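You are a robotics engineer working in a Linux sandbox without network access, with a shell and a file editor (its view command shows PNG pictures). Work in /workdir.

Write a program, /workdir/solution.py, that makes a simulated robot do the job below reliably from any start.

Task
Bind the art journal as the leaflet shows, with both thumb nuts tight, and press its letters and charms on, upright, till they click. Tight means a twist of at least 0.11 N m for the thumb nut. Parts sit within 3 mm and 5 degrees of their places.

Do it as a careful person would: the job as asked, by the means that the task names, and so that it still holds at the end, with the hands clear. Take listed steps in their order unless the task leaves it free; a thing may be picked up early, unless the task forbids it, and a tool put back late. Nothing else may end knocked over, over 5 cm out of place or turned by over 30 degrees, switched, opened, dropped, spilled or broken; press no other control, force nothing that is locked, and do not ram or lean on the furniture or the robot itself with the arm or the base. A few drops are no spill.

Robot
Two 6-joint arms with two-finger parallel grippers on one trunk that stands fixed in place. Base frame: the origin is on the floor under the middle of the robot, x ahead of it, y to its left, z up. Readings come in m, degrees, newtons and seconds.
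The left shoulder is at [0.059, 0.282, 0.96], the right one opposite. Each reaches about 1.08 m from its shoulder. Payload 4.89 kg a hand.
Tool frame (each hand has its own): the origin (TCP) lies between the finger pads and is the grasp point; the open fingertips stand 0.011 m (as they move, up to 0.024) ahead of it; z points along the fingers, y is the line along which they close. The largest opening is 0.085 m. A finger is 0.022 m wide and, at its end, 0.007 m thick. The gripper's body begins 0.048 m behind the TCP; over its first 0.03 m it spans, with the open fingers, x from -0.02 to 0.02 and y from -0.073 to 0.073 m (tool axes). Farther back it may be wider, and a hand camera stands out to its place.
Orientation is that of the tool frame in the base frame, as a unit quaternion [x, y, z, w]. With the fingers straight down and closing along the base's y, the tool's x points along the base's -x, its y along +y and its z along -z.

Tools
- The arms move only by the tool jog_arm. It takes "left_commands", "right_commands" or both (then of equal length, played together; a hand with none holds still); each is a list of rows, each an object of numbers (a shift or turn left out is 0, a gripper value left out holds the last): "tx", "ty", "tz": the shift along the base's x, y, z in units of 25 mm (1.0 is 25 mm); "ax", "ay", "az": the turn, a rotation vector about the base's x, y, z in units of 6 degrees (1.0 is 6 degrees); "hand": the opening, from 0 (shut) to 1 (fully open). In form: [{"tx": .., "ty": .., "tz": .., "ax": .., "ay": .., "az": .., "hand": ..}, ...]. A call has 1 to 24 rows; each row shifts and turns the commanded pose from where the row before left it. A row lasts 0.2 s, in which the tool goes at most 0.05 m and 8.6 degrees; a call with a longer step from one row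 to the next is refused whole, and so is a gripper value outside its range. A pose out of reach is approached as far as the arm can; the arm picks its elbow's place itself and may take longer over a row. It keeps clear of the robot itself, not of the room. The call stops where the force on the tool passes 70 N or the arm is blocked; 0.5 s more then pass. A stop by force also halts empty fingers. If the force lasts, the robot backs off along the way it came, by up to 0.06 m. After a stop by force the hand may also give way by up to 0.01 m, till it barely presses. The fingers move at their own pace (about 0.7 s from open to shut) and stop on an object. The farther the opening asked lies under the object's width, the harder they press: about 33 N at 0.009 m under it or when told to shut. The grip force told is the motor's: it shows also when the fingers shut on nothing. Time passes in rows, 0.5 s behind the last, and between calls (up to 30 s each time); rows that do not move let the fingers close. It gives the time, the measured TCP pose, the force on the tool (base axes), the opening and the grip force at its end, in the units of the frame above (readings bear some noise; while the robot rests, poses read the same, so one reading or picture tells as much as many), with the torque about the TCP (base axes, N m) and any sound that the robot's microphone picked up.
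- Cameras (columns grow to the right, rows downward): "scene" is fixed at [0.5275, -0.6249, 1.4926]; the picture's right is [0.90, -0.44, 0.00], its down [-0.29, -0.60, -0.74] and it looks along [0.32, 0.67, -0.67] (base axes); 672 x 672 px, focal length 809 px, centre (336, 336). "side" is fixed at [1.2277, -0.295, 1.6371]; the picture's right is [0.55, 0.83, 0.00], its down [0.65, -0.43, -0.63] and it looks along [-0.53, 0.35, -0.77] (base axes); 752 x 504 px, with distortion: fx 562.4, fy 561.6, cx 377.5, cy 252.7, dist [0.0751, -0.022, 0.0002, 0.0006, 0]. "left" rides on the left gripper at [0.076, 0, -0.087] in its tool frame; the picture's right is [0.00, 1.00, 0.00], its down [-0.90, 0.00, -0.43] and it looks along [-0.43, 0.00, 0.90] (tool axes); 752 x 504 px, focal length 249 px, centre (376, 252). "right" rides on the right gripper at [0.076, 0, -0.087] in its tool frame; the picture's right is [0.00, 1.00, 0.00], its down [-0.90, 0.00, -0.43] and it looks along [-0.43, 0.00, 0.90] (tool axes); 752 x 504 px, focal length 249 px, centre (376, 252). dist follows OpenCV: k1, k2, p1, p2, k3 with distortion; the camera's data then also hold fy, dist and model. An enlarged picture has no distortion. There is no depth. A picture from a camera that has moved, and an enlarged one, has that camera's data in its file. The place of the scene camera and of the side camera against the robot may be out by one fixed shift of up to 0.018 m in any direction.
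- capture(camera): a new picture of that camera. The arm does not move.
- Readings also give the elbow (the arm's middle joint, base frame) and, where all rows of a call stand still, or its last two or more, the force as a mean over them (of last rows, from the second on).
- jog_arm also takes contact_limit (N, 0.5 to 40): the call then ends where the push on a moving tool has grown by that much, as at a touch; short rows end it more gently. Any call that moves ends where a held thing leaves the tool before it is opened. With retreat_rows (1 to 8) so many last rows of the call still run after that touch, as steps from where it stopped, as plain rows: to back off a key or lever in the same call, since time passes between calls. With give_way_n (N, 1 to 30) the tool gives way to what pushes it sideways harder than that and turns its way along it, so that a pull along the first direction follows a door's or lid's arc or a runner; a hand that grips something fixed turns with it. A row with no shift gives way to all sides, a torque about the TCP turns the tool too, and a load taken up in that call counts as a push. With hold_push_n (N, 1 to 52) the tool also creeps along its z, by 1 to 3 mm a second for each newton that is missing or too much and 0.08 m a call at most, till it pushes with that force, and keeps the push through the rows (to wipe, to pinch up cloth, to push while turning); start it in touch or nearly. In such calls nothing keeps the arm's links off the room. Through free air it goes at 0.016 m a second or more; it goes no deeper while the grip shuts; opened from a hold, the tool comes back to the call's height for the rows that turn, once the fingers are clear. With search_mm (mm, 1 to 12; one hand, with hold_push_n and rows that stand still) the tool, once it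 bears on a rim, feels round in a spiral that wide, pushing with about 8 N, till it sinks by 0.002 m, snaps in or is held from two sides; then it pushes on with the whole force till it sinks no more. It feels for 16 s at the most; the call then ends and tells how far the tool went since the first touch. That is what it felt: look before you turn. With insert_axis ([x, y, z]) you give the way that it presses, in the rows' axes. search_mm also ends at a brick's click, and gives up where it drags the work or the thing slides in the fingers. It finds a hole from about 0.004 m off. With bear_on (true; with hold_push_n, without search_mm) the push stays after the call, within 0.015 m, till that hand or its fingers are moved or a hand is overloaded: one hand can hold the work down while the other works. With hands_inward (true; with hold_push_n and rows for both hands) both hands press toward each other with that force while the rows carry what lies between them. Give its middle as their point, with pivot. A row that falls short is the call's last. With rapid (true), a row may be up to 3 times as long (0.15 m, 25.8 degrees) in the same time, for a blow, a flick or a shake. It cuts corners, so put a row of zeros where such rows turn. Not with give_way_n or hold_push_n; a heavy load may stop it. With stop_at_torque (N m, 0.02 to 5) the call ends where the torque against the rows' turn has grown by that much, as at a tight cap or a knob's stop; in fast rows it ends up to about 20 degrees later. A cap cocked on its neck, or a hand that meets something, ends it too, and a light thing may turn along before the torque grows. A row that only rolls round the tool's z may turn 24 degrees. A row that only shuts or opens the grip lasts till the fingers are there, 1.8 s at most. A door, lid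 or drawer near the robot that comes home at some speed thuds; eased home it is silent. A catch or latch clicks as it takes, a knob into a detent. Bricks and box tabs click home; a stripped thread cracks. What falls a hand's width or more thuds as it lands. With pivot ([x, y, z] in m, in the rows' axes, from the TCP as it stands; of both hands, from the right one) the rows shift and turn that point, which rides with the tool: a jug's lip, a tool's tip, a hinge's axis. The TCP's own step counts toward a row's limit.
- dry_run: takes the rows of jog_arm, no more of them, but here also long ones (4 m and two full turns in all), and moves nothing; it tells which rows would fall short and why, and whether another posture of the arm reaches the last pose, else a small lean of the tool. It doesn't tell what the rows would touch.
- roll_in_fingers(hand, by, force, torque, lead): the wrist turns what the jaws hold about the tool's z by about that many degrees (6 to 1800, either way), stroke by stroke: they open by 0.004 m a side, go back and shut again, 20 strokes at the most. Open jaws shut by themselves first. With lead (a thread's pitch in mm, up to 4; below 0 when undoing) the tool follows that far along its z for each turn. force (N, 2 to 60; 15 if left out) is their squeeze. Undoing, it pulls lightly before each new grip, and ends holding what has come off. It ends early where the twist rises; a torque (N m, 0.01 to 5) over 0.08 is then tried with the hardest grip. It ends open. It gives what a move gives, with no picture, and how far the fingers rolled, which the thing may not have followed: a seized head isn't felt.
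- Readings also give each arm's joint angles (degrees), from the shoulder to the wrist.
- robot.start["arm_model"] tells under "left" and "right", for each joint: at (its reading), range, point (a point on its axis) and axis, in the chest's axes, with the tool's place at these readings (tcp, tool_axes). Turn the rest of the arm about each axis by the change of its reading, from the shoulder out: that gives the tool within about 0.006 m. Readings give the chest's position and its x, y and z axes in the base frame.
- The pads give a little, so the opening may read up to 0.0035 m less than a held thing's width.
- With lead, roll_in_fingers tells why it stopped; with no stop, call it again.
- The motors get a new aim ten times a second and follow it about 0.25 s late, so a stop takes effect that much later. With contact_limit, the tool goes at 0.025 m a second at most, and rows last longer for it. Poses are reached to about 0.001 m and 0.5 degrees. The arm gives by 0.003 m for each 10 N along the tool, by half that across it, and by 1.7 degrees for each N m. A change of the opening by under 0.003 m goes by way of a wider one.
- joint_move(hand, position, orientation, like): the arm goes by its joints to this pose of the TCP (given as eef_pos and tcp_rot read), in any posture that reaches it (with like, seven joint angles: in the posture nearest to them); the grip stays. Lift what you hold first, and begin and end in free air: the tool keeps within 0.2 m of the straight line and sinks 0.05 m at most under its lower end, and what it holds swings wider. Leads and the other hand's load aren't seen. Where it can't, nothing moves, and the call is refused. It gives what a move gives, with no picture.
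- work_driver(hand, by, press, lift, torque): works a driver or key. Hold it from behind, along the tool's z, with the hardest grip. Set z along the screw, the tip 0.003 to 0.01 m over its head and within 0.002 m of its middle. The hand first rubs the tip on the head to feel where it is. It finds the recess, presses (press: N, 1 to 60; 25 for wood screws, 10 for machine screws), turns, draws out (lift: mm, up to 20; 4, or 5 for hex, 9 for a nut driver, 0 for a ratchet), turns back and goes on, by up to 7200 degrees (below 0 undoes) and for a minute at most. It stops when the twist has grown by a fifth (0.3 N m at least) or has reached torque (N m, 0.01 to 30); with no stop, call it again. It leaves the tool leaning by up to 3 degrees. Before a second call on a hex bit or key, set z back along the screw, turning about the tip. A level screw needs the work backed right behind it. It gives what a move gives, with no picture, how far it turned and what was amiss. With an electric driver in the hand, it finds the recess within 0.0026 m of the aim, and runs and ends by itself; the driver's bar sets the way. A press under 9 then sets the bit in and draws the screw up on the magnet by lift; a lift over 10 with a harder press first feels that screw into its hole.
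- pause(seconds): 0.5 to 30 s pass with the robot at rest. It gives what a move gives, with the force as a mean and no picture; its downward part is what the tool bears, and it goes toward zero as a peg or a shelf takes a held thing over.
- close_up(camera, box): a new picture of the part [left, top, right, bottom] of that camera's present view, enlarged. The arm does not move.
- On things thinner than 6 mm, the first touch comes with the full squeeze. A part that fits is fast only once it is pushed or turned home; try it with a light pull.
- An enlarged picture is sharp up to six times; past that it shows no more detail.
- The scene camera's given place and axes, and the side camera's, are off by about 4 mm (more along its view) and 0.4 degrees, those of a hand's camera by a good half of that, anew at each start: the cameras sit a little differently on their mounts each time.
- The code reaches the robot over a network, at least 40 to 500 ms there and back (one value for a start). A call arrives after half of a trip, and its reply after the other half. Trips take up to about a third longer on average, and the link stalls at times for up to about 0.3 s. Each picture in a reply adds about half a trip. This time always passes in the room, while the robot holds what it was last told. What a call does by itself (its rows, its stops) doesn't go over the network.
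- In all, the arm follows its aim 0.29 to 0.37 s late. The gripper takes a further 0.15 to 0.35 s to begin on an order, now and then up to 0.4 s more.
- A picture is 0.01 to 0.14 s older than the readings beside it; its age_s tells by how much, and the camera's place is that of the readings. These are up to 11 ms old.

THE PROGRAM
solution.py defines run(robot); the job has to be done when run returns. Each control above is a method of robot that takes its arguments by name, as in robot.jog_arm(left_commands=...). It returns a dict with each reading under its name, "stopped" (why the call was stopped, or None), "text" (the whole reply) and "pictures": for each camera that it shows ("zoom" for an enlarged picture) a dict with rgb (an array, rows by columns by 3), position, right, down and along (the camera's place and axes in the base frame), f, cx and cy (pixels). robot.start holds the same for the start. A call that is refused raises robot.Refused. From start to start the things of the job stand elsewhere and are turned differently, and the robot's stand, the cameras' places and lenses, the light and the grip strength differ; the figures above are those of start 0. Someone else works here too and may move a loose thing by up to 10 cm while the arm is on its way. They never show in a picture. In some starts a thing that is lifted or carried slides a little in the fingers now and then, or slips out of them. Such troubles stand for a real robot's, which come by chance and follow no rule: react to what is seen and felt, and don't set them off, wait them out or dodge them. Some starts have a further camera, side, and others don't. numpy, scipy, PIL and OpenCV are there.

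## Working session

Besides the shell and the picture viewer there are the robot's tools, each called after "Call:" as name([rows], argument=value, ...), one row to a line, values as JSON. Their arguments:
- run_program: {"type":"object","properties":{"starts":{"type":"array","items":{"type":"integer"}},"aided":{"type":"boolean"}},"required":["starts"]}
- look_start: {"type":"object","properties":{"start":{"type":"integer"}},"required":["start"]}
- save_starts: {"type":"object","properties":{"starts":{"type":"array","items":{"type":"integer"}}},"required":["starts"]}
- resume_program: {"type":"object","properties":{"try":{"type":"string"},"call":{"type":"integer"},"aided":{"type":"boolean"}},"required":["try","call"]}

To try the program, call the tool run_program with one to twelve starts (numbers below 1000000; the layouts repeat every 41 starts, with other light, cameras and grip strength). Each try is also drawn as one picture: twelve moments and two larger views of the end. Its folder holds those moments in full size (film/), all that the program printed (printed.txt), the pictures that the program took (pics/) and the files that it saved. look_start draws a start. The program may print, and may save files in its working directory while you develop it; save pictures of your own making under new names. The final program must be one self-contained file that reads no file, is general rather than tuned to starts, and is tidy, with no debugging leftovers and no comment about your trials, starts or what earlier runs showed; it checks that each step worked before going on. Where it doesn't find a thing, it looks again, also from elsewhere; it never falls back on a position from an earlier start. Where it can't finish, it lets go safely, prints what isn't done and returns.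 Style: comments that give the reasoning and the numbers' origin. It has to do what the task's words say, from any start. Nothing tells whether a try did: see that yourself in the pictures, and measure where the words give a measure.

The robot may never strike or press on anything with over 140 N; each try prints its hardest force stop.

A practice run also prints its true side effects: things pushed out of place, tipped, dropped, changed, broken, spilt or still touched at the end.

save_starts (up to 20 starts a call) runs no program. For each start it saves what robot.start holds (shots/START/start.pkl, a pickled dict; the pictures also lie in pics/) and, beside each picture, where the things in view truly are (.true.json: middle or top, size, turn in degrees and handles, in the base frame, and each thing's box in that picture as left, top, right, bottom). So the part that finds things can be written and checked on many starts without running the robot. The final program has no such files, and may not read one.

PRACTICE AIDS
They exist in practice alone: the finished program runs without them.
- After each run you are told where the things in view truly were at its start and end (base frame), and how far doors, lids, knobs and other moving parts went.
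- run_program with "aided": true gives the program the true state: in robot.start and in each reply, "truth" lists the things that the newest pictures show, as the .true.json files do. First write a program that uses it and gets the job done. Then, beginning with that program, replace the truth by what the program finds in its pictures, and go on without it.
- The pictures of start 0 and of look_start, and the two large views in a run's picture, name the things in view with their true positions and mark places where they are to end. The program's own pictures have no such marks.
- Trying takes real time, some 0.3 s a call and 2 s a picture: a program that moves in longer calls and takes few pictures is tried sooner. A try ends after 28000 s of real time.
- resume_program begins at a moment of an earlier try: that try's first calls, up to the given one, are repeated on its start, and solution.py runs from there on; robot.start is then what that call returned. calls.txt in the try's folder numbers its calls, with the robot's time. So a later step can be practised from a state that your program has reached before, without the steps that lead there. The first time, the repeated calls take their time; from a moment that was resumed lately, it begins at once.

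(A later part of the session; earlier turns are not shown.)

View /workdir/view/a.png

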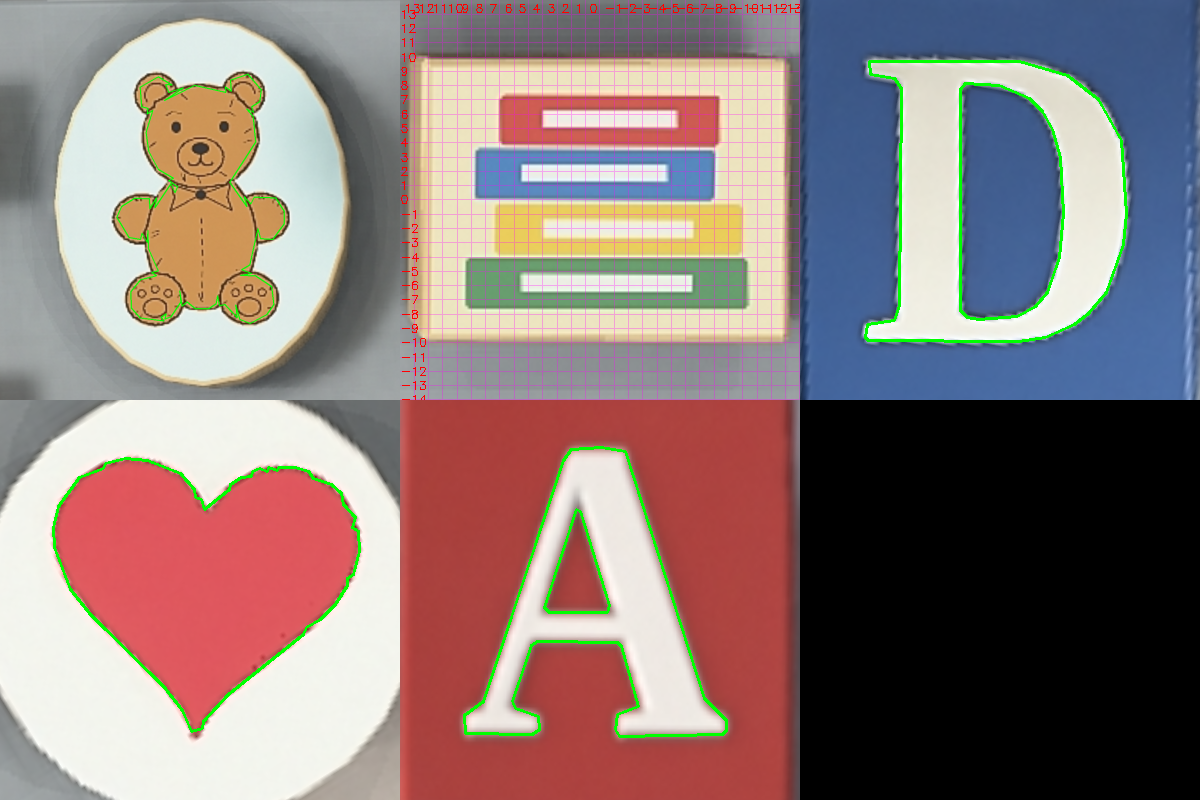

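```bash
cd /workdir; ls; wc -l src/*.py tools/*.py
```

```text
__pycache__
bench4.pkl
exp
geo.pkl
pics
runs
shots
sol.py
solution.py
src
start0
tools
view
xlib.py
  172 src/10_core.py
  168 src/20_arm.py
   76 src/30_calib.py
  223 src/35_shapes.py
  112 src/40_bench.py
  117 src/50_motion.py
  101 src/60_pages.py
   43 tools/ba.py
   53 tools/ba2.py
   51 tools/ba3.py
    7 tools/build.py
   78 tools/dbg.py
   16 tools/mont.py
   12 tools/mv.py
    8 tools/truth.py
 1237 total
```

```bash
cd /workdir; cat src/00*.py src/10_core.py src/20_arm.py src/30_calib.py
```

```text
import functools
import itertools
import math

import cv2
import numpy as np
from scipy.optimize import least_squares
from scipy.sparse import coo_matrix
from scipy.sparse.csgraph import connected_components
from scipy.spatial.transform import Rotation

MM = 0.001
EX, EY, EZ = np.eye(3)


class Trouble(Exception):
    """A step has failed in a way that trying it again will not mend."""


# ======================================================================
# Geometry
# ======================================================================

def unit(v):
    v = np.asarray(v, float)
    return v / np.maximum(np.linalg.norm(v, axis=-1, keepdims=True), 1e-12)


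def turn(axis, degrees):
    """The rotation matrix for a turn about an axis."""
    return cv2.Rodrigues(unit(axis) * math.radians(degrees))[0]


def rotvec(matrix):
    return Rotation.from_matrix(matrix).as_rotvec()


def angle_between(a, b):
    return math.degrees(math.acos(np.clip(unit(a) @ unit(b), -1, 1)))


def wrapped(degrees, period=360):
    return (degrees + period / 2) % period - period / 2


def least_turn(a, b):
    """The smallest rotation that takes the direction a to b."""
    return turn(np.cross(a, b), angle_between(a, b))


def ball(middle, radius):
    """Some points on a ball."""
    return middle + radius * unit([way for way in itertools.product((-1, 0, 1), repeat=3) if any(way)])


class Pose:
    """A rigid frame: its origin p and the matrix R of its axes."""

    def __init__(self, p=(0, 0, 0), R=np.eye(3)):
        self.p, self.R = np.array(p, float), np.array(R, float)

    def __matmul__(self, other):
        return Pose(self(other.p), self.R @ other.R)

    def __call__(self, points):
        return np.asarray(points, float) @ self.R.T + self.p

    def local(self, points):
        return (np.asarray(points, float) - self.p) @ self.R

    def inverse(self):
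        return Pose(-self.p @ self.R, self.R.T)

    def shifted(self, by):
        return Pose(self.p + by, self.R)

    def nudged(self, step):
        """Shifted by step[:3] and turned by step[3:], in its own axes."""
        return self @ Pose(step[:3], cv2.Rodrigues(np.array(step[3:], float))[0])

    def offset_from(self, other):
        """The step with which other.nudged gives this pose."""
        return np.r_[other.local(self.p), rotvec(other.R.T @ self.R)]

    @property
    def tilt(self):
        return angle_between(self.R[:, 2], EZ)

    @property
    def yaw(self):
        level = least_turn(self.R[:, 2], EZ) @ self.R
        return math.degrees(math.atan2(level[1, 0], level[0, 0]))


# Fingers straight down, closing along y, the camera on the robot's side.
DOWN = np.diag([-1.0, 1.0, -1.0])


def hand_axes(yaw=0.0, pitch=0.0):
    """Tool axes: the fingers raised forward by pitch, then turned by yaw."""
    return turn(EZ, yaw) @ turn(EY, -pitch) @ DOWN


def lean_and_yaw(axes):
    """Splits tool axes into a turn about the vertical and a lean after it."""
    lean = least_turn(-EZ, axes[:, 2])
    return rotvec(lean), Pose(R=lean.T @ axes @ DOWN).yaw


# ======================================================================
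# Pictures
# ======================================================================

# The hand camera as the robot's description gives it: its place and axes in
# the tool frame, and its picture.
CAMERA = Pose([0.076, 0, -0.087], turn(EY, -25.45) @ turn(EZ, 90))
PICTURE_SIZE = np.array([752, 504])
FOCAL_LENGTH = 249.0


class View:
    """A picture and the pose of the camera that took it."""

    def __init__(self, picture, pose=None):
        self.rgb = np.ascontiguousarray(picture["rgb"])
        self.f = picture["f"]
        # The given centre counts from the picture's edge, indices count from
        # the first pixel's middle.
        self.centre = np.array([picture["cx"], picture["cy"]]) - 0.5
        axes = np.array([picture[k] for k in ("right", "down", "along")]).T
        self.stated = Pose(picture["position"], Rotation.from_matrix(axes).as_matrix())
        self.pose = pose or self.stated
        self.tool = None
        self.opening = None

    def project(self, points):
        local = self.pose.local(points)
        return local[..., :2] / np.maximum(local[..., 2:], 1e-3) * self.f + self.centre

    def rays(self, pixels):
        flat = (np.asarray(pixels, float) - self.centre) / self.f
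        flat = np.concatenate([flat, np.ones(flat.shape[:-1] + (1,))], axis=-1)
        return unit(flat @ self.pose.R.T)

    def on_level(self, pixels, z):
        """Where the pixels' rays meet the height z."""
        rays = self.rays(pixels)
        return self.pose.p + rays * (z - self.pose.p[2]) / rays[..., 2:]

    def holds(self, pixels, margin=1):
        size = np.array(self.rgb.shape[1::-1])
        return np.all((pixels >= margin) & (pixels <= size - 1 - margin), axis=-1)


def sample(image, pixels):
    """The image's values at fractional pixels, in any array shape."""
    flat = np.asarray(pixels, np.float32).reshape(-1, 2)
    count = len(flat)
    # remap takes maps of at most 32767 a side, so fold the list into rows.
    width = min(max(count, 1), 1024)
    flat = np.resize(flat, (-(-max(count, 1) // width), width, 2))
    values = cv2.remap(image, flat, None, cv2.INTER_LINEAR, borderMode=cv2.BORDER_REPLICATE)
    return values.reshape((-1,) + image.shape[2:])[:count].reshape(
        np.shape(pixels)[:-1] + image.shape[2:])


def meeting_point(origins, rays):
    """The point nearest to some rays, and how far the worst one misses it."""
    across = np.eye(3) - rays[:, :, None] * rays[:, None, :]
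    point = np.linalg.lstsq(across.sum(0), np.einsum("nij,nj->i", across, origins), rcond=None)[0]
    miss = np.einsum("nij,nj->ni", across, point - origins)
    return point, np.linalg.norm(miss, axis=1).max()
# ======================================================================
# The arms
# ======================================================================

FULL_OPENING = 0.085
ROW_SHIFT, ROW_TURN = 0.025, 6.0     # the units of jog_arm's rows
MOST_ROWS = 24


def fingertip(opening):
    """How far the fingertips stand ahead of the TCP. They swing on 57 mm
    links; the numbers fit the stated 11 mm (open) and 24 mm (shut)."""
    return math.sqrt(0.05715 ** 2 - (opening / 2 - 0.0049) ** 2) - 0.0328


class Arm:
    """One arm with its gripper and camera."""

    def __init__(self, crew, name):
        self.crew, self.robot, self.name = crew, crew.robot, name
        self.side = 1 if name == "left" else -1
        model = self.robot.start["arm_model"][name]
        joints = np.array(model["point"]) + self.robot.start["chest position"]
        across = unit(model["axis"][1])

        def length(a, b):
            return np.linalg.norm(np.cross(joints[a] - joints[b], across))

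        self.shoulder = joints[0]
        self.upper, self.fore = length(1, 3), length(3, 4)
        self.link = np.linalg.norm((joints[6] - joints[5])[:2])
        self.inset = abs((joints[5] - joints[0]) @ across)
        self.hand = self.link + np.linalg.norm(np.array(model["tcp"]) - model["point"][6])
        self.limits = np.array(model["range"])
        # The camera's mount is known to some millimetres until calibrated.
        self.mount = CAMERA
        self.stated_mounts = []

    # ---- readings ----------------------------------------------------

    def reading(self, key):
        return self.crew.readings[f"{self.name}_{key}"]

    @property
    def pose(self):
        return Pose(self.reading("eef_pos"), Rotation.from_quat(self.reading("tcp_rot")).as_matrix())

    @property
    def opening(self):
        return self.reading("gripper_width")

    # ---- reach -------------------------------------------------------

    def slack(self, tool):
        """How much farther (m) the arm could stretch at this pose; below
        zero if the pose is out of reach in the elbow-up posture."""
        wrist = tool.p - self.hand * tool.R[:, 2] - self.shoulder
        distance = math.hypot(wrist[0], wrist[1])
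        if distance < 2 * self.inset:
            return -1.0
        heading = math.atan2(wrist[1], wrist[0]) + self.side * math.asin(self.inset / distance)
        ahead = np.array([math.cos(heading), math.sin(heading), 0])
        forward, downward = tool.R[:, 2] @ ahead, -tool.R[2, 2]
        if math.hypot(forward, downward) < 0.4:
            return -1.0     # near the wrist's singularity
        pitch = math.atan2(forward, downward)
        out = wrist @ ahead - self.link * math.cos(pitch)
        up = wrist[2] - self.link * math.sin(pitch)
        span = math.hypot(out, up)
        slack = self.upper + self.fore - span
        if slack <= 0:
            return slack
        elbow = math.acos((span ** 2 - self.upper ** 2 - self.fore ** 2) / (2 * self.upper * self.fore))
        shoulder = math.atan2(out, up) - math.atan2(
            self.fore * math.sin(elbow), self.upper + self.fore * math.cos(elbow))
        link = ahead * math.cos(pitch) + EZ * math.sin(pitch)
        roll = math.atan2(link @ tool.R[:, 1], -link @ tool.R[:, 0])
        angles = np.degrees([shoulder, elbow, shoulder + elbow + pitch, roll])
        limits = self.limits[[1, 3, 4, 6]]
        if np.any(angles < limits[:, 0] + 3) or np.any(angles > limits[:, 1] - 3):
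            return -1.0
        return slack

    def unwound(self, tool):
        """The pose's lean and yaw, the yaw counted as the wrist can roll."""
        lean, yaw = lean_and_yaw(tool.R)
        wrist = tool.p - self.hand * tool.R[:, 2] - self.shoulder
        heading = math.degrees(math.atan2(wrist[1], wrist[0]) + self.side * math.asin(
            min(1.0, self.inset / math.hypot(wrist[0], wrist[1]))))
        return lean, heading + wrapped(yaw - heading)

    # ---- moving ------------------------------------------------------

    def jog(self, rows, **options):
        """Plays rows; tells whether they ran to their end."""
        for first in range(0, len(rows), MOST_ROWS):
            chunk = {f"{self.name}_commands": rows[first:first + MOST_ROWS]}
            if self.crew.note(self.robot.jog_arm(**chunk, **options))["stopped"]:
                return False
        return True

    def rows_through(self, poses, step, turn_step=8.0):
        """Rows for straight lines through the poses."""
        rows, last = [], self.pose
        for goal in poses:
            (lean0, yaw0), (lean1, yaw1) = self.unwound(last), self.unwound(goal)
            swing = math.hypot(yaw1 - yaw0, math.degrees(np.linalg.norm(lean1 - lean0)))
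            count = max(1, math.ceil(max(np.linalg.norm(goal.p - last.p) / step, 1.05 * swing / turn_step)))
            shift, axes = (goal.p - last.p) / count / ROW_SHIFT, last.R
            for part in np.arange(1, count + 1) / count:
                lean = cv2.Rodrigues(lean0 + part * (lean1 - lean0))[0]
                then = lean @ hand_axes(yaw0 + part * (yaw1 - yaw0))
                spin = np.degrees(rotvec(then @ axes.T)) / ROW_TURN
                rows.append(dict(zip(("tx", "ty", "tz", "ax", "ay", "az"), np.r_[shift, spin].tolist())))
                axes = then
            last = goal
        return rows

    def move(self, *poses, step=0.04, opening=None, limit=None, rest=0):
        """Moves through the poses; with limit (N), only until a touch. Tells
        whether it got there. Giving way at 30 N spares the work if anything
        is in the way, and such calls land truer than plain ones."""
        goal, here = poses[-1], self.pose
        # The arm's aim moves in whole millimetres.
        goal = Pose(here.p + np.round((goal.p - here.p) / MM) * MM, goal.R)
        rows = self.rows_through(poses[:-1] + (goal,), step) + [{} for _ in range(rest)]
        if opening is not None:
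            rows[0]["hand"] = opening / FULL_OPENING
        options = {"give_way_n": 30}
        if limit:
            options["contact_limit"] = limit
        return self.jog(rows, **options)

    def grip(self, opening):
        self.jog([{"hand": opening / FULL_OPENING}, {}])

    # ---- seeing ------------------------------------------------------

    def look(self, points):
        """An enlarged picture that takes in the points."""
        local = (self.pose @ self.mount).local(points)
        pixels = local[:, :2] / np.maximum(local[:, 2:], 0.01) * FOCAL_LENGTH + PICTURE_SIZE / 2
        low, high = (np.clip(corner, 0, PICTURE_SIZE) for corner in (pixels.min(0), pixels.max(0)))
        half = PICTURE_SIZE / 2 * np.clip(((high - low) / PICTURE_SIZE).max(), 1 / 6, 1 / 1.25)
        middle = np.clip((low + high) / 2, half, PICTURE_SIZE - half)
        box = np.round(np.r_[middle - half, middle + half]).astype(int).tolist()
        view = View(self.robot.close_up(camera=self.name, box=box)["pictures"]["zoom"])
        # The tool's position reads truer than the camera's, and the camera's
        # axes finer than the tool's, so each gives its better half.
        self.stated_mounts.append(self.pose.R.T @ view.stated.R)
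        stated = Rotation.from_matrix(self.stated_mounts).mean().as_matrix()
        view.tool = Pose(self.pose.p, view.stated.R @ stated.T)
        view.pose = view.tool @ self.mount
        view.opening = self.opening
        return view


class Crew:
    """Both arms, and the newest readings."""

    def __init__(self, robot):
        self.robot, self.readings = robot, robot.start
        self.sounds = []
        self.left, self.right = Arm(self, "left"), Arm(self, "right")

    def note(self, reply):
        self.readings = reply
        return reply
# ======================================================================
# Calibrating a hand camera
# ======================================================================

def feature_tracks(views):
    """Features found again in three or more views. Gives, for each sighting,
    its view's number, its ray in camera axes and its feature's number."""
    sift = cv2.SIFT_create(2500, contrastThreshold=0.02, enable_precise_upscale=True)
    owner, rays, marks = [], [], []
    for number, view in enumerate(views):
        points, found = sift.detectAndCompute(cv2.cvtColor(view.rgb, cv2.COLOR_RGB2GRAY), None)
        marks.append(found if len(points) > 2 else np.zeros((0, 128), np.float32))
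        owner += [number] * len(marks[-1])
        rays += [view.rays(point.pt) for point in points[:len(marks[-1])]]
    owner, rays = np.array(owner, int), np.reshape(rays, (-1, 3))
    first = np.searchsorted(owner, np.arange(len(views)))
    origins = np.array([view.pose.p for view in views])[owner]
    links = []
    for a, b in itertools.combinations(np.unique(owner), 2):
        for best, second in cv2.BFMatcher().knnMatch(marks[a], marks[b], k=2):
            if best.distance < 0.8 * second.distance:
                i, j = first[a] + best.queryIdx, first[b] + best.trainIdx
                # Even with the mount as stated, true rays pass within some mm.
                if abs(unit(np.cross(rays[i], rays[j])) @ (origins[i] - origins[j])) < 7 * MM:
                    links.append((i, j))
    graph = coo_matrix((np.ones(len(links)), np.reshape(links, (-1, 2)).T), shape=(len(owner),) * 2)
    group = connected_components(graph, directed=False)[1]
    kept = []
    for label in np.flatnonzero(np.bincount(group) >= 3):
        members = np.flatnonzero(group == label)
        point, miss = meeting_point(origins[members], rays[members])
        # Nearer than 0.14 m is the gripper itself.
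        if (len(set(owner[members])) == len(members) and miss < 7 * MM
                and np.linalg.norm(point - origins[members], axis=1).min() > 0.14):
            kept += [(member, label) for member in members]
    members, labels = np.reshape(kept, (-1, 2)).astype(int).T
    axes = np.array([view.pose.R for view in views])[owner[members]]
    return (owner[members], np.einsum("nji,nj->ni", axes, rays[members]),
            np.unique(labels, return_inverse=True)[1])


def calibrate(arm, views):
    """Finds the camera's true mount: the one for which the rays to the same
    features, seen from differently turned poses, meet. Tells whether the
    pictures were enough for it."""
    owner, rays, feature = feature_tracks(views)
    if len(owner) < 150:
        return False
    # The mount is stated to be off by some 2 mm and a quarter of a degree,
    # and each view's position reading by 0.15 mm.
    spread = np.r_[[3 * MM] * 3, [math.radians(0.3)] * 3, [0.15 * MM] * 3 * len(views)]
    weight = np.ones(len(owner))

    def misses(step):
        """How far (mm) each ray passes its feature's best point."""
        poses = [view.tool @ arm.mount.nudged(step[:6]) for view in views]
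        origins = (np.array([pose.p for pose in poses]) + step[6:].reshape(-1, 3))[owner]
        along = np.einsum("nij,nj->ni", np.array([pose.R for pose in poses])[owner], rays)
        across = np.eye(3) - along[:, :, None] * along[:, None, :]
        normal, right = np.zeros((feature.max() + 1, 3, 3)), np.zeros((feature.max() + 1, 3, 1))
        np.add.at(normal, feature, across * weight[:, None, None])
        np.add.at(right, feature, across @ origins[:, :, None] * weight[:, None, None])
        return (across @ (np.linalg.solve(normal, right)[feature] - origins[:, :, None]))[..., 0] / MM

    step = np.zeros(len(spread))
    for scale in (2.0, 1.0, 0.5, 0.3, 0.2, 0.15, 0.15):
        weight = 1 / (1 + (misses(step) ** 2).sum(1) / scale ** 2)
        step = least_squares(
            lambda s: np.r_[(misses(s) * np.sqrt(weight)[:, None]).ravel() / 0.2, s / spread],
            step, x_scale=spread, max_nfev=3).x
    if np.median(np.linalg.norm(misses(step), axis=1)) > 0.4:
        return False
    arm.mount = arm.mount.nudged(step[:6])
    for view in views:
        view.pose = view.tool @ arm.mount
    return Truecat: 'src/00*.py': No such file or directory
```

```bash
cd /workdir; cat src/35_shapes.py src/40_bench.py
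```

```text
# ======================================================================
# Solids: what hides things and what the hand must keep clear of
# ======================================================================

class Box:
    def __init__(self, pose, size, name=""):
        self.pose, self.half, self.name = pose, np.asarray(size, float) / 2, name

    def distance(self, points):
        over = np.abs(self.pose.local(points)) - self.half
        return np.linalg.norm(np.maximum(over, 0), axis=-1) + np.minimum(over.max(-1), 0)

    def hides(self, eye, points, short=0.7 * MM):
        """Whether the line of sight meets the box before it nears the point."""
        start = self.pose.local(eye)
        way = self.pose.local(points) - start
        way = np.where(np.abs(way) < 1e-9, 1e-9, way)
        half = self.half - 0.2 * MM
        a, b = (-half - start) / way, (half - start) / way
        enter, leave = np.minimum(a, b).max(-1), np.maximum(a, b).min(-1)
        return (enter < leave) & (leave > 0) & (enter < 1 - short / np.linalg.norm(way, axis=-1))


@functools.lru_cache(maxsize=None)
def hand_spheres(opening_mm):
    """The hand as spheres (x, y, z, radius) in the tool frame, measured in
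    pictures that the other hand took of it."""
    half, tip = opening_mm / 2, fingertip(opening_mm * MM) / MM
    bend = 0.8 * (1 - opening_mm / 85)
    knuckle = (30.6 + 31.5 * math.cos(bend) + 3.8 * math.sin(bend),
               -83 + 31.5 * math.sin(bend) - 3.8 * math.cos(bend))
    joint = (half + 25.6, tip - 50)
    links = [  # from (y, z), to (y, z), half width in x, radius
        ((half + 3.5, tip - 3.5), (half + 3.5, tip - 35), 11, 3.5),      # pad
        ((half + 0.5, tip - 0.5), (half + 6.5, tip - 0.5), 11, 0.5),     # its end
        ((half + 9.5, tip - 10), (half + 9.5, tip - 38), 9, 4),          # its back
        ((half + 8, tip - 44), joint, 13.5, 6),
        ((half + 8, tip - 44), (12.7, -77), 19.5, 6),
        (joint, knuckle, 13.5, 7)]
    spheres = []
    for start, end, width, radius in links:
        gap = max(1.3 * radius, 3)
        for y, z in np.linspace(start, end, math.ceil(math.dist(start, end) / gap) + 1):
            for x in np.linspace(radius - width, width - radius, math.ceil(2 * (width - radius) / gap) + 1):
                spheres += [(x, y, z, radius), (x, -y, z, radius)]
    spheres += [(0, y, -68, 20) for y in (-18, 0, 18)]                   # palm
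    spheres += [(0, 0, z, 43) for z in range(-112, -300, -25)]           # body, wrist
    spheres += [(-47, 0, -97, 22), (-47, 0, -120, 22)]                   # connector
    spheres += [(86, 0, -99, 22), (58, 0, -113, 12)]                     # camera
    return np.array(spheres) * MM


def clearance(spheres, poses, solids):
    """The least gap between the spheres, taken at each pose, and the solids."""
    centres = np.array([pose(spheres[:, :3]) for pose in poses])
    gaps = np.full(len(poses), 1.0)
    for solid in solids:
        gaps = np.minimum(gaps, (solid.distance(centres) - spheres[:, 3]).min(-1))
    return gaps


def behind_hand(view, points, tool=None, opening=None):
    """Whether a hand (by default the one that took the view) hides the points."""
    tool = tool or view.tool
    spheres = hand_spheres(round((view.opening if opening is None else opening) / MM))
    centres = tool(spheres[:, :3]) - view.pose.p
    keep = np.linalg.norm(centres, axis=1) > spheres[:, 3] + 25 * MM
    centres, radii = centres[keep], spheres[keep, 3] + 0.7 * MM
    way = points - view.pose.p
    far = np.linalg.norm(way, axis=-1, keepdims=True)
    along = way / far @ centres.T
    return np.any(((centres ** 2).sum(1) - along ** 2 < radii ** 2) & (along > 0) & (along < far), axis=-1)


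def in_sight(view, points, solids=()):
    seen = view.holds(view.project(points), 3) & ~behind_hand(view, points)
    for solid in solids:
        seen &= ~solid.hides(view.pose.p, points)
    return seen


# ======================================================================
# Fitting a known shape to the edges in pictures
# ======================================================================

def rectangle(x, y):
    return np.array([(x, y), (-x, y), (-x, -y), (x, -y)]) / 2


def ellipse(x, y, count=40):
    angles = np.arange(count) * 2 * math.pi / count
    return np.c_[x * np.cos(angles), y * np.sin(angles)] / 2


class Edges:
    """Points on a shape's edges. Each has its edge's direction, the normals
    of the two faces that meet there, and whether the edge shows as a crease
    or only as the outline. All lengths are given in mm."""

    def __init__(self):
        self.table = np.zeros((0, 13))

    def line(self, start, end, face_a, face_b, crease, spacing):
        start, end = np.array(start, float), np.array(end, float)
        count = max(1, round(np.linalg.norm(end - start) / spacing))
        rows = [np.r_[(start + part * (end - start)) * MM, unit(end - start), face_a, face_b, crease]
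                for part in (np.arange(count) + 0.5) / count]
        self.table = np.vstack([self.table, rows])

    def prism(self, outline, low, high, spacing, creases=True):
        corners = len(outline)
        sides = [np.append(unit((outline[(k + 1) % corners] - outline[k])[::-1] * (1, -1)), 0)
                 for k in range(corners)]
        for k, side in enumerate(sides):
            a, b = outline[k], outline[(k + 1) % corners]
            self.line((*a, high), (*b, high), EZ, side, creases, spacing)
            self.line((*a, low), (*b, low), -EZ, side, creases, spacing)
            self.line((*a, low), (*a, high), sides[k - 1], side, creases and corners == 4, spacing)
        return self

    def rim(self, outline, z, face=EZ, spacing=np.inf):
        """A closed line that is drawn on, or cut into, a face."""
        for a, b in zip(outline, np.roll(outline, -1, axis=0)):
            self.line((*a, z), (*b, z), face, face, True, spacing)
        return self

    def facing(self, eye):
        """The points and directions that show from an eye in the shape's frame."""
        sight = unit(eye - self.table[:, :3])
        a, b = ((sight * self.table[:, k:k + 3]).sum(1) for k in (6, 9))
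        shows = ((a > 0) != (b > 0)) | ((np.minimum(a, b) > 0.2) & (self.table[:, 12] > 0))
        return self.table[shows, :3], self.table[shows, 3:6]


def edge_evidence(view, points, directions, reach):
    """Looks across each projected edge, as far as reach (m), for the sharpest
    change of colour. Gives the pixels, the normals, pixels per metre, how far
    off (m) the change lies and how plain it is, from 0 to 1."""
    if not hasattr(view, "smooth"):
        view.smooth = cv2.GaussianBlur(view.rgb.astype(np.float32), (0, 0), 0.7)
    pixels = view.project(points)
    tangent = unit(view.project(points + directions * 0.1 * MM) - pixels)
    normal = tangent[:, ::-1] * (1, -1)
    scale = view.f / view.pose.local(points)[:, 2]
    span = max(2.0, reach * np.median(scale))
    stride = max(0.5, span / 14)
    steps = np.arange(-math.ceil(span / stride) - 2, math.ceil(span / stride) + 3) * stride
    line = pixels[:, None] + normal[:, None] * steps[:, None]
    ahead, behind = (sample(view.smooth, line + side * tangent[:, None] * max(1.0, stride)) for side in (1, -1))
    profile = (ahead + behind) / 2
    # Contrast counts relative to the brightness, and a change along the edge
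    # tells of some other line that merely crosses this one.
    level = 40 + profile.mean((1, 2))[:, None]
    across = np.linalg.norm(profile[:, 2:] - profile[:, :-2], axis=2) / level / min(1.0, 2 * stride)
    sideways = np.linalg.norm(ahead - behind, axis=2)[:, 1:-1] / level
    strength = np.maximum(across - 0.5 * sideways, 0)
    inner = strength[:, 1:-1]
    peaks = (inner >= strength[:, :-2]) & (inner >= strength[:, 2:])
    best = np.argmax(np.sqrt(inner) * peaks * np.exp(-0.7 * (steps[2:-2] / span) ** 2), axis=1)
    row = np.arange(len(points))
    before, peak, after = (across[row, best + k] for k in range(3))
    shift = np.clip(0.5 * (after - before) / np.maximum(2 * peak - before - after, 1e-6), -1, 1)
    plain = np.clip((inner[row, best] - 0.025) / 0.075, 0, 1) * peaks[row, best]
    return pixels, normal, scale, (steps[2:-2][best] + shift * stride) / scale, plain


class Fit:
    """A shape's pose, the share of its visible edges that the pictures bear
    out, how many edge points showed, and the pose's standard errors."""

    def __init__(self, pose, support=0.0, count=0, errors=np.ones(6)):
        self.pose, self.support, self.count, self.errors = pose, support, count, errors


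def fit_edges(edges, pose, views, reaches=(3, 2, 1.2, 0.7), leeway=None, hidden=None):
    """Moves the shape till its edges lie on those in the views. Leeway says
    how far (mm and degrees, in the shape's axes) it may be from the given
    pose; hidden(view, points) tells which points other things cover."""
    start = pose
    leeway = np.array((10, 10, 10, 20, 20, 20) if leeway is None else leeway, float)
    leeway = np.r_[leeway[:3] * MM, np.radians(leeway[3:])]
    for reach in np.array(reaches) * MM:
        slopes, offsets, plain, grain = [], [], [], []
        for view in views:
            local, directions = edges.facing(pose.local(view.pose.p))
            seen = in_sight(view, pose(local))
            if hidden:
                seen &= ~hidden(view, pose(local))
            if seen.sum() < 5:
                continue
            local, points = local[seen], pose(local[seen])
            pixels, normal, scale, offset, clear = edge_evidence(view, points, directions[seen] @ pose.R.T, reach)
            # The way, in the shape's axes, in which a point moves across its edge.
            slant = -((pixels - view.centre) / view.f * normal).sum(1)
            way = np.c_[normal, slant] @ view.pose.R.T @ pose.R
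            slopes.append(np.c_[way, np.cross(local, way)])
            offsets.append(offset)
            plain.append(clear)
            grain.append(1 / scale)
        if not slopes:
            return Fit(pose)
        slopes, offsets, plain, grain = map(np.concatenate, (slopes, offsets, plain, grain))
        drift, step = pose.offset_from(start), np.zeros(6)
        # Neighbouring points share their errors, so each counts for little.
        noise = 0.3 * MM + grain
        for width in reach * np.array([0.7, 0.5, 0.35, 0.25]):
            weight = plain / (1 + ((offsets - slopes @ step) / np.maximum(width, 0.5 * grain)) ** 2) ** 2 / noise ** 2
            normal_matrix = slopes.T @ (slopes * weight[:, None]) + np.diag(leeway ** -2)
            step = np.linalg.solve(normal_matrix, slopes.T @ (weight * offsets) - drift / leeway ** 2)
        pose = pose.nudged(step)
    near = np.abs(offsets - slopes @ step) < 0.2 * MM + 0.7 * grain
    return Fit(pose, float(np.mean(plain * near)), len(plain), np.sqrt(np.diag(np.linalg.inv(normal_matrix))))


def plan_view(view, frame, x_range, y_range, pixel):
    """The picture redrawn on the frame's x-y plane (rows along x, columns
    along y), and the point that each new pixel shows."""
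    xs, ys = (np.arange(low, high, pixel) for low, high in (x_range, y_range))
    points = frame(np.stack([*np.meshgrid(xs, ys, indexing="ij"), np.zeros((len(xs), len(ys)))], axis=-1))
    pixels = view.project(points)
    image = sample(view.rgb, pixels)
    image[~view.holds(pixels)] = 0
    return image, points
# ======================================================================
# The bench: the mat with its jig, rack and rails, and the leaflet
# ======================================================================
# All sizes are in mm, measured in calibrated pictures. The bench frame has
# its origin on the mat under the journal's middle; x points to the journal's
# head and y to its spine.

PAGE_SIZE = np.array([150, 108])
POSTS = np.array([(-40, 44), (40, 44)])
POST_TIP = 83.5
BACK_COVER_TOP = 34.0
TABLE_TOP = -9.0
TABLE_FRONT = -126.0
MAT_SIZE = np.array([208, 820])
SLOTS = -159.0 - 45 * np.arange(6)
LEAFLET_FOOT, LEAFLET_LEAN = 114.5, 16.0

JIG_EDGES = Edges().prism(rectangle(*PAGE_SIZE), 30, BACK_COVER_TOP, 4, creases=False)
JIG_EDGES.prism(rectangle(160, 118), 0, 30, 6, creases=False)
for post in POSTS:
    JIG_EDGES.prism(ellipse(5, 5, 16) + post, 38, 72, 1.5, creases=False)


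class Bench:
    """Where the bench stands, and the solids that stand on it now."""

    def __init__(self, frame):
        self.frame = frame
        self.stack_top = BACK_COVER_TOP
        self.filled_slots = set(range(len(SLOTS)))
        self.loose = []

    def at(self, x, y, z):
        return self.frame(np.array([x, y, z]) * MM)

    def place_of(self, point):
        return self.frame.local(point) / MM

    def box(self, x, y, z, name):
        """A box from its three ranges."""
        ranges = np.array([x, y, z], float) * MM
        return Box(self.frame @ Pose(ranges.mean(1)), ranges[:, 1] - ranges[:, 0], name)

    def ground(self):
        return [self.box((TABLE_FRONT, 600), (-450, 1000), (-45, TABLE_TOP), "table"),
                self.box(*np.outer(MAT_SIZE / 2, (-1, 1)), (-20, 0), "mat")]

    def jig(self):
        return [self.box((-80, 80), (-59, 59), (0, 30), "jig"),
                self.box((-75, 75), (-54, 54), (30, self.stack_top), "stack")] + [
            self.box((x - 2.5, x + 2.5), (y - 2.5, y + 2.5), (30, POST_TIP), "post") for x, y in POSTS]

    def fixtures(self):
        lean = turn(EY, LEAFLET_LEAN)
        leaflet = self.frame @ Pose(np.array([LEAFLET_FOOT, -35, TABLE_TOP]) * MM, lean) @ Pose([0.03, 0, 0.145])
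        solids = [Box(leaflet, [0.06, 0.425, 0.30], "leaflet")]
        solids += [self.box((-100, 100), (y - 4, y + 4), (0, 8), "rail") for y in (265, 385)]
        solids += [self.box((x - 4, x + 4), (92, 120), (0, 8), "rest") for x in (-60, 60)]
        solids += [self.box((-62, 62), (y - 7, y + 9), (0, 24), "slot") for y in SLOTS]
        solids += [self.box((-75, 75), (SLOTS[k] - 3, SLOTS[k] + 6), (0, 108), "page") for k in self.filled_slots]
        return solids + self.jig()

    def solids(self, without=None):
        return self.ground() + self.fixtures() + [part.box() for part in self.loose if part is not without]

    def covers(self, view, points):
        """Whether a fixed thing hides the points in the view."""
        return np.any([solid.hides(view.pose.p, points) for solid in self.fixtures()], axis=0)


def spot_jig(view):
    """Finds the black back cover in its light wooden frame. Gives the bench
    frame, to within a centimetre or two, or None."""
    pixel = 2.5
    # Patches (x, y, length, width) that must be dark, and that must be light.
    dark = [(x, y, 40, 30) for x in (-48, 0, 48) for y in (-32, 0)] + [(0, 32, 130, 30)]
    light = [(x, y, 5, 50) for x in (-78, 78) for y in (-25, 25)]
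    light += [(x, y, 70, 5) for x in (-35, 35) for y in (-57, 57)]
    shown = np.stack(np.meshgrid(*(np.arange(0, n, 4) for n in view.rgb.shape[1::-1])), axis=-1)
    fingers = behind_hand(view, view.pose.p + view.rays(shown)).astype(np.uint8)
    fingers = cv2.dilate(cv2.resize(fingers, view.rgb.shape[1::-1]), np.ones((25, 25)))
    best = (0.15, None)
    for height, yaw in itertools.product(np.arange(0.72, view.pose.p[2] - 0.22, 0.02), range(-24, 25, 6)):
        plane = Pose([view.pose.p[0] + 0.3, view.pose.p[1], height], turn(EZ, yaw))
        image, points = plan_view(view, plane, (-0.3, 0.35), (-0.4, 0.4), pixel * MM)
        pixels = view.project(points)
        level = np.log(image[..., 0].astype(np.float32) + 20)
        level[~view.holds(pixels) | (sample(fingers, pixels) > 0)] = np.log(np.median(view.rgb) + 20)

        def means(image, patches):
            blurred = {size: cv2.blur(image, (round(size[1] / pixel), round(size[0] / pixel)))
                       for size in {patch[2:] for patch in patches}}
            return [np.roll(blurred[patch[2:]], (-round(patch[0] / pixel), -round(patch[1] / pixel)), (0, 1))
                    for patch in patches]

        match = np.min(means(cv2.dilate(level, None), light), axis=0) - np.max(means(level, dark), axis=0)
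        spot = np.unravel_index(np.argmax(match), match.shape)
        if match[spot] > best[0]:
            best = match[spot], Pose(points[spot] - EZ * BACK_COVER_TOP * MM, plane.R)
    spot_jig.score = best[0]
    return best[1]


def fit_jig(frame, views):
    """The bench frame, from the jig's outline and its posts."""
    for reaches in ((16, 12, 8, 6, 4, 3), (2, 1.5, 1, 0.7, 0.7)):
        solids = Bench(frame).jig()[:2]
        fit = fit_edges(JIG_EDGES, frame, views, reaches, (30, 30, 30, 0.01, 0.01, 10),
                        lambda view, points: np.any([s.hides(view.pose.p, points, 4 * MM) for s in solids], axis=0)
                        if reaches[0] < 3 else np.zeros(len(points), bool))
        frame = fit.pose
    return fit
```

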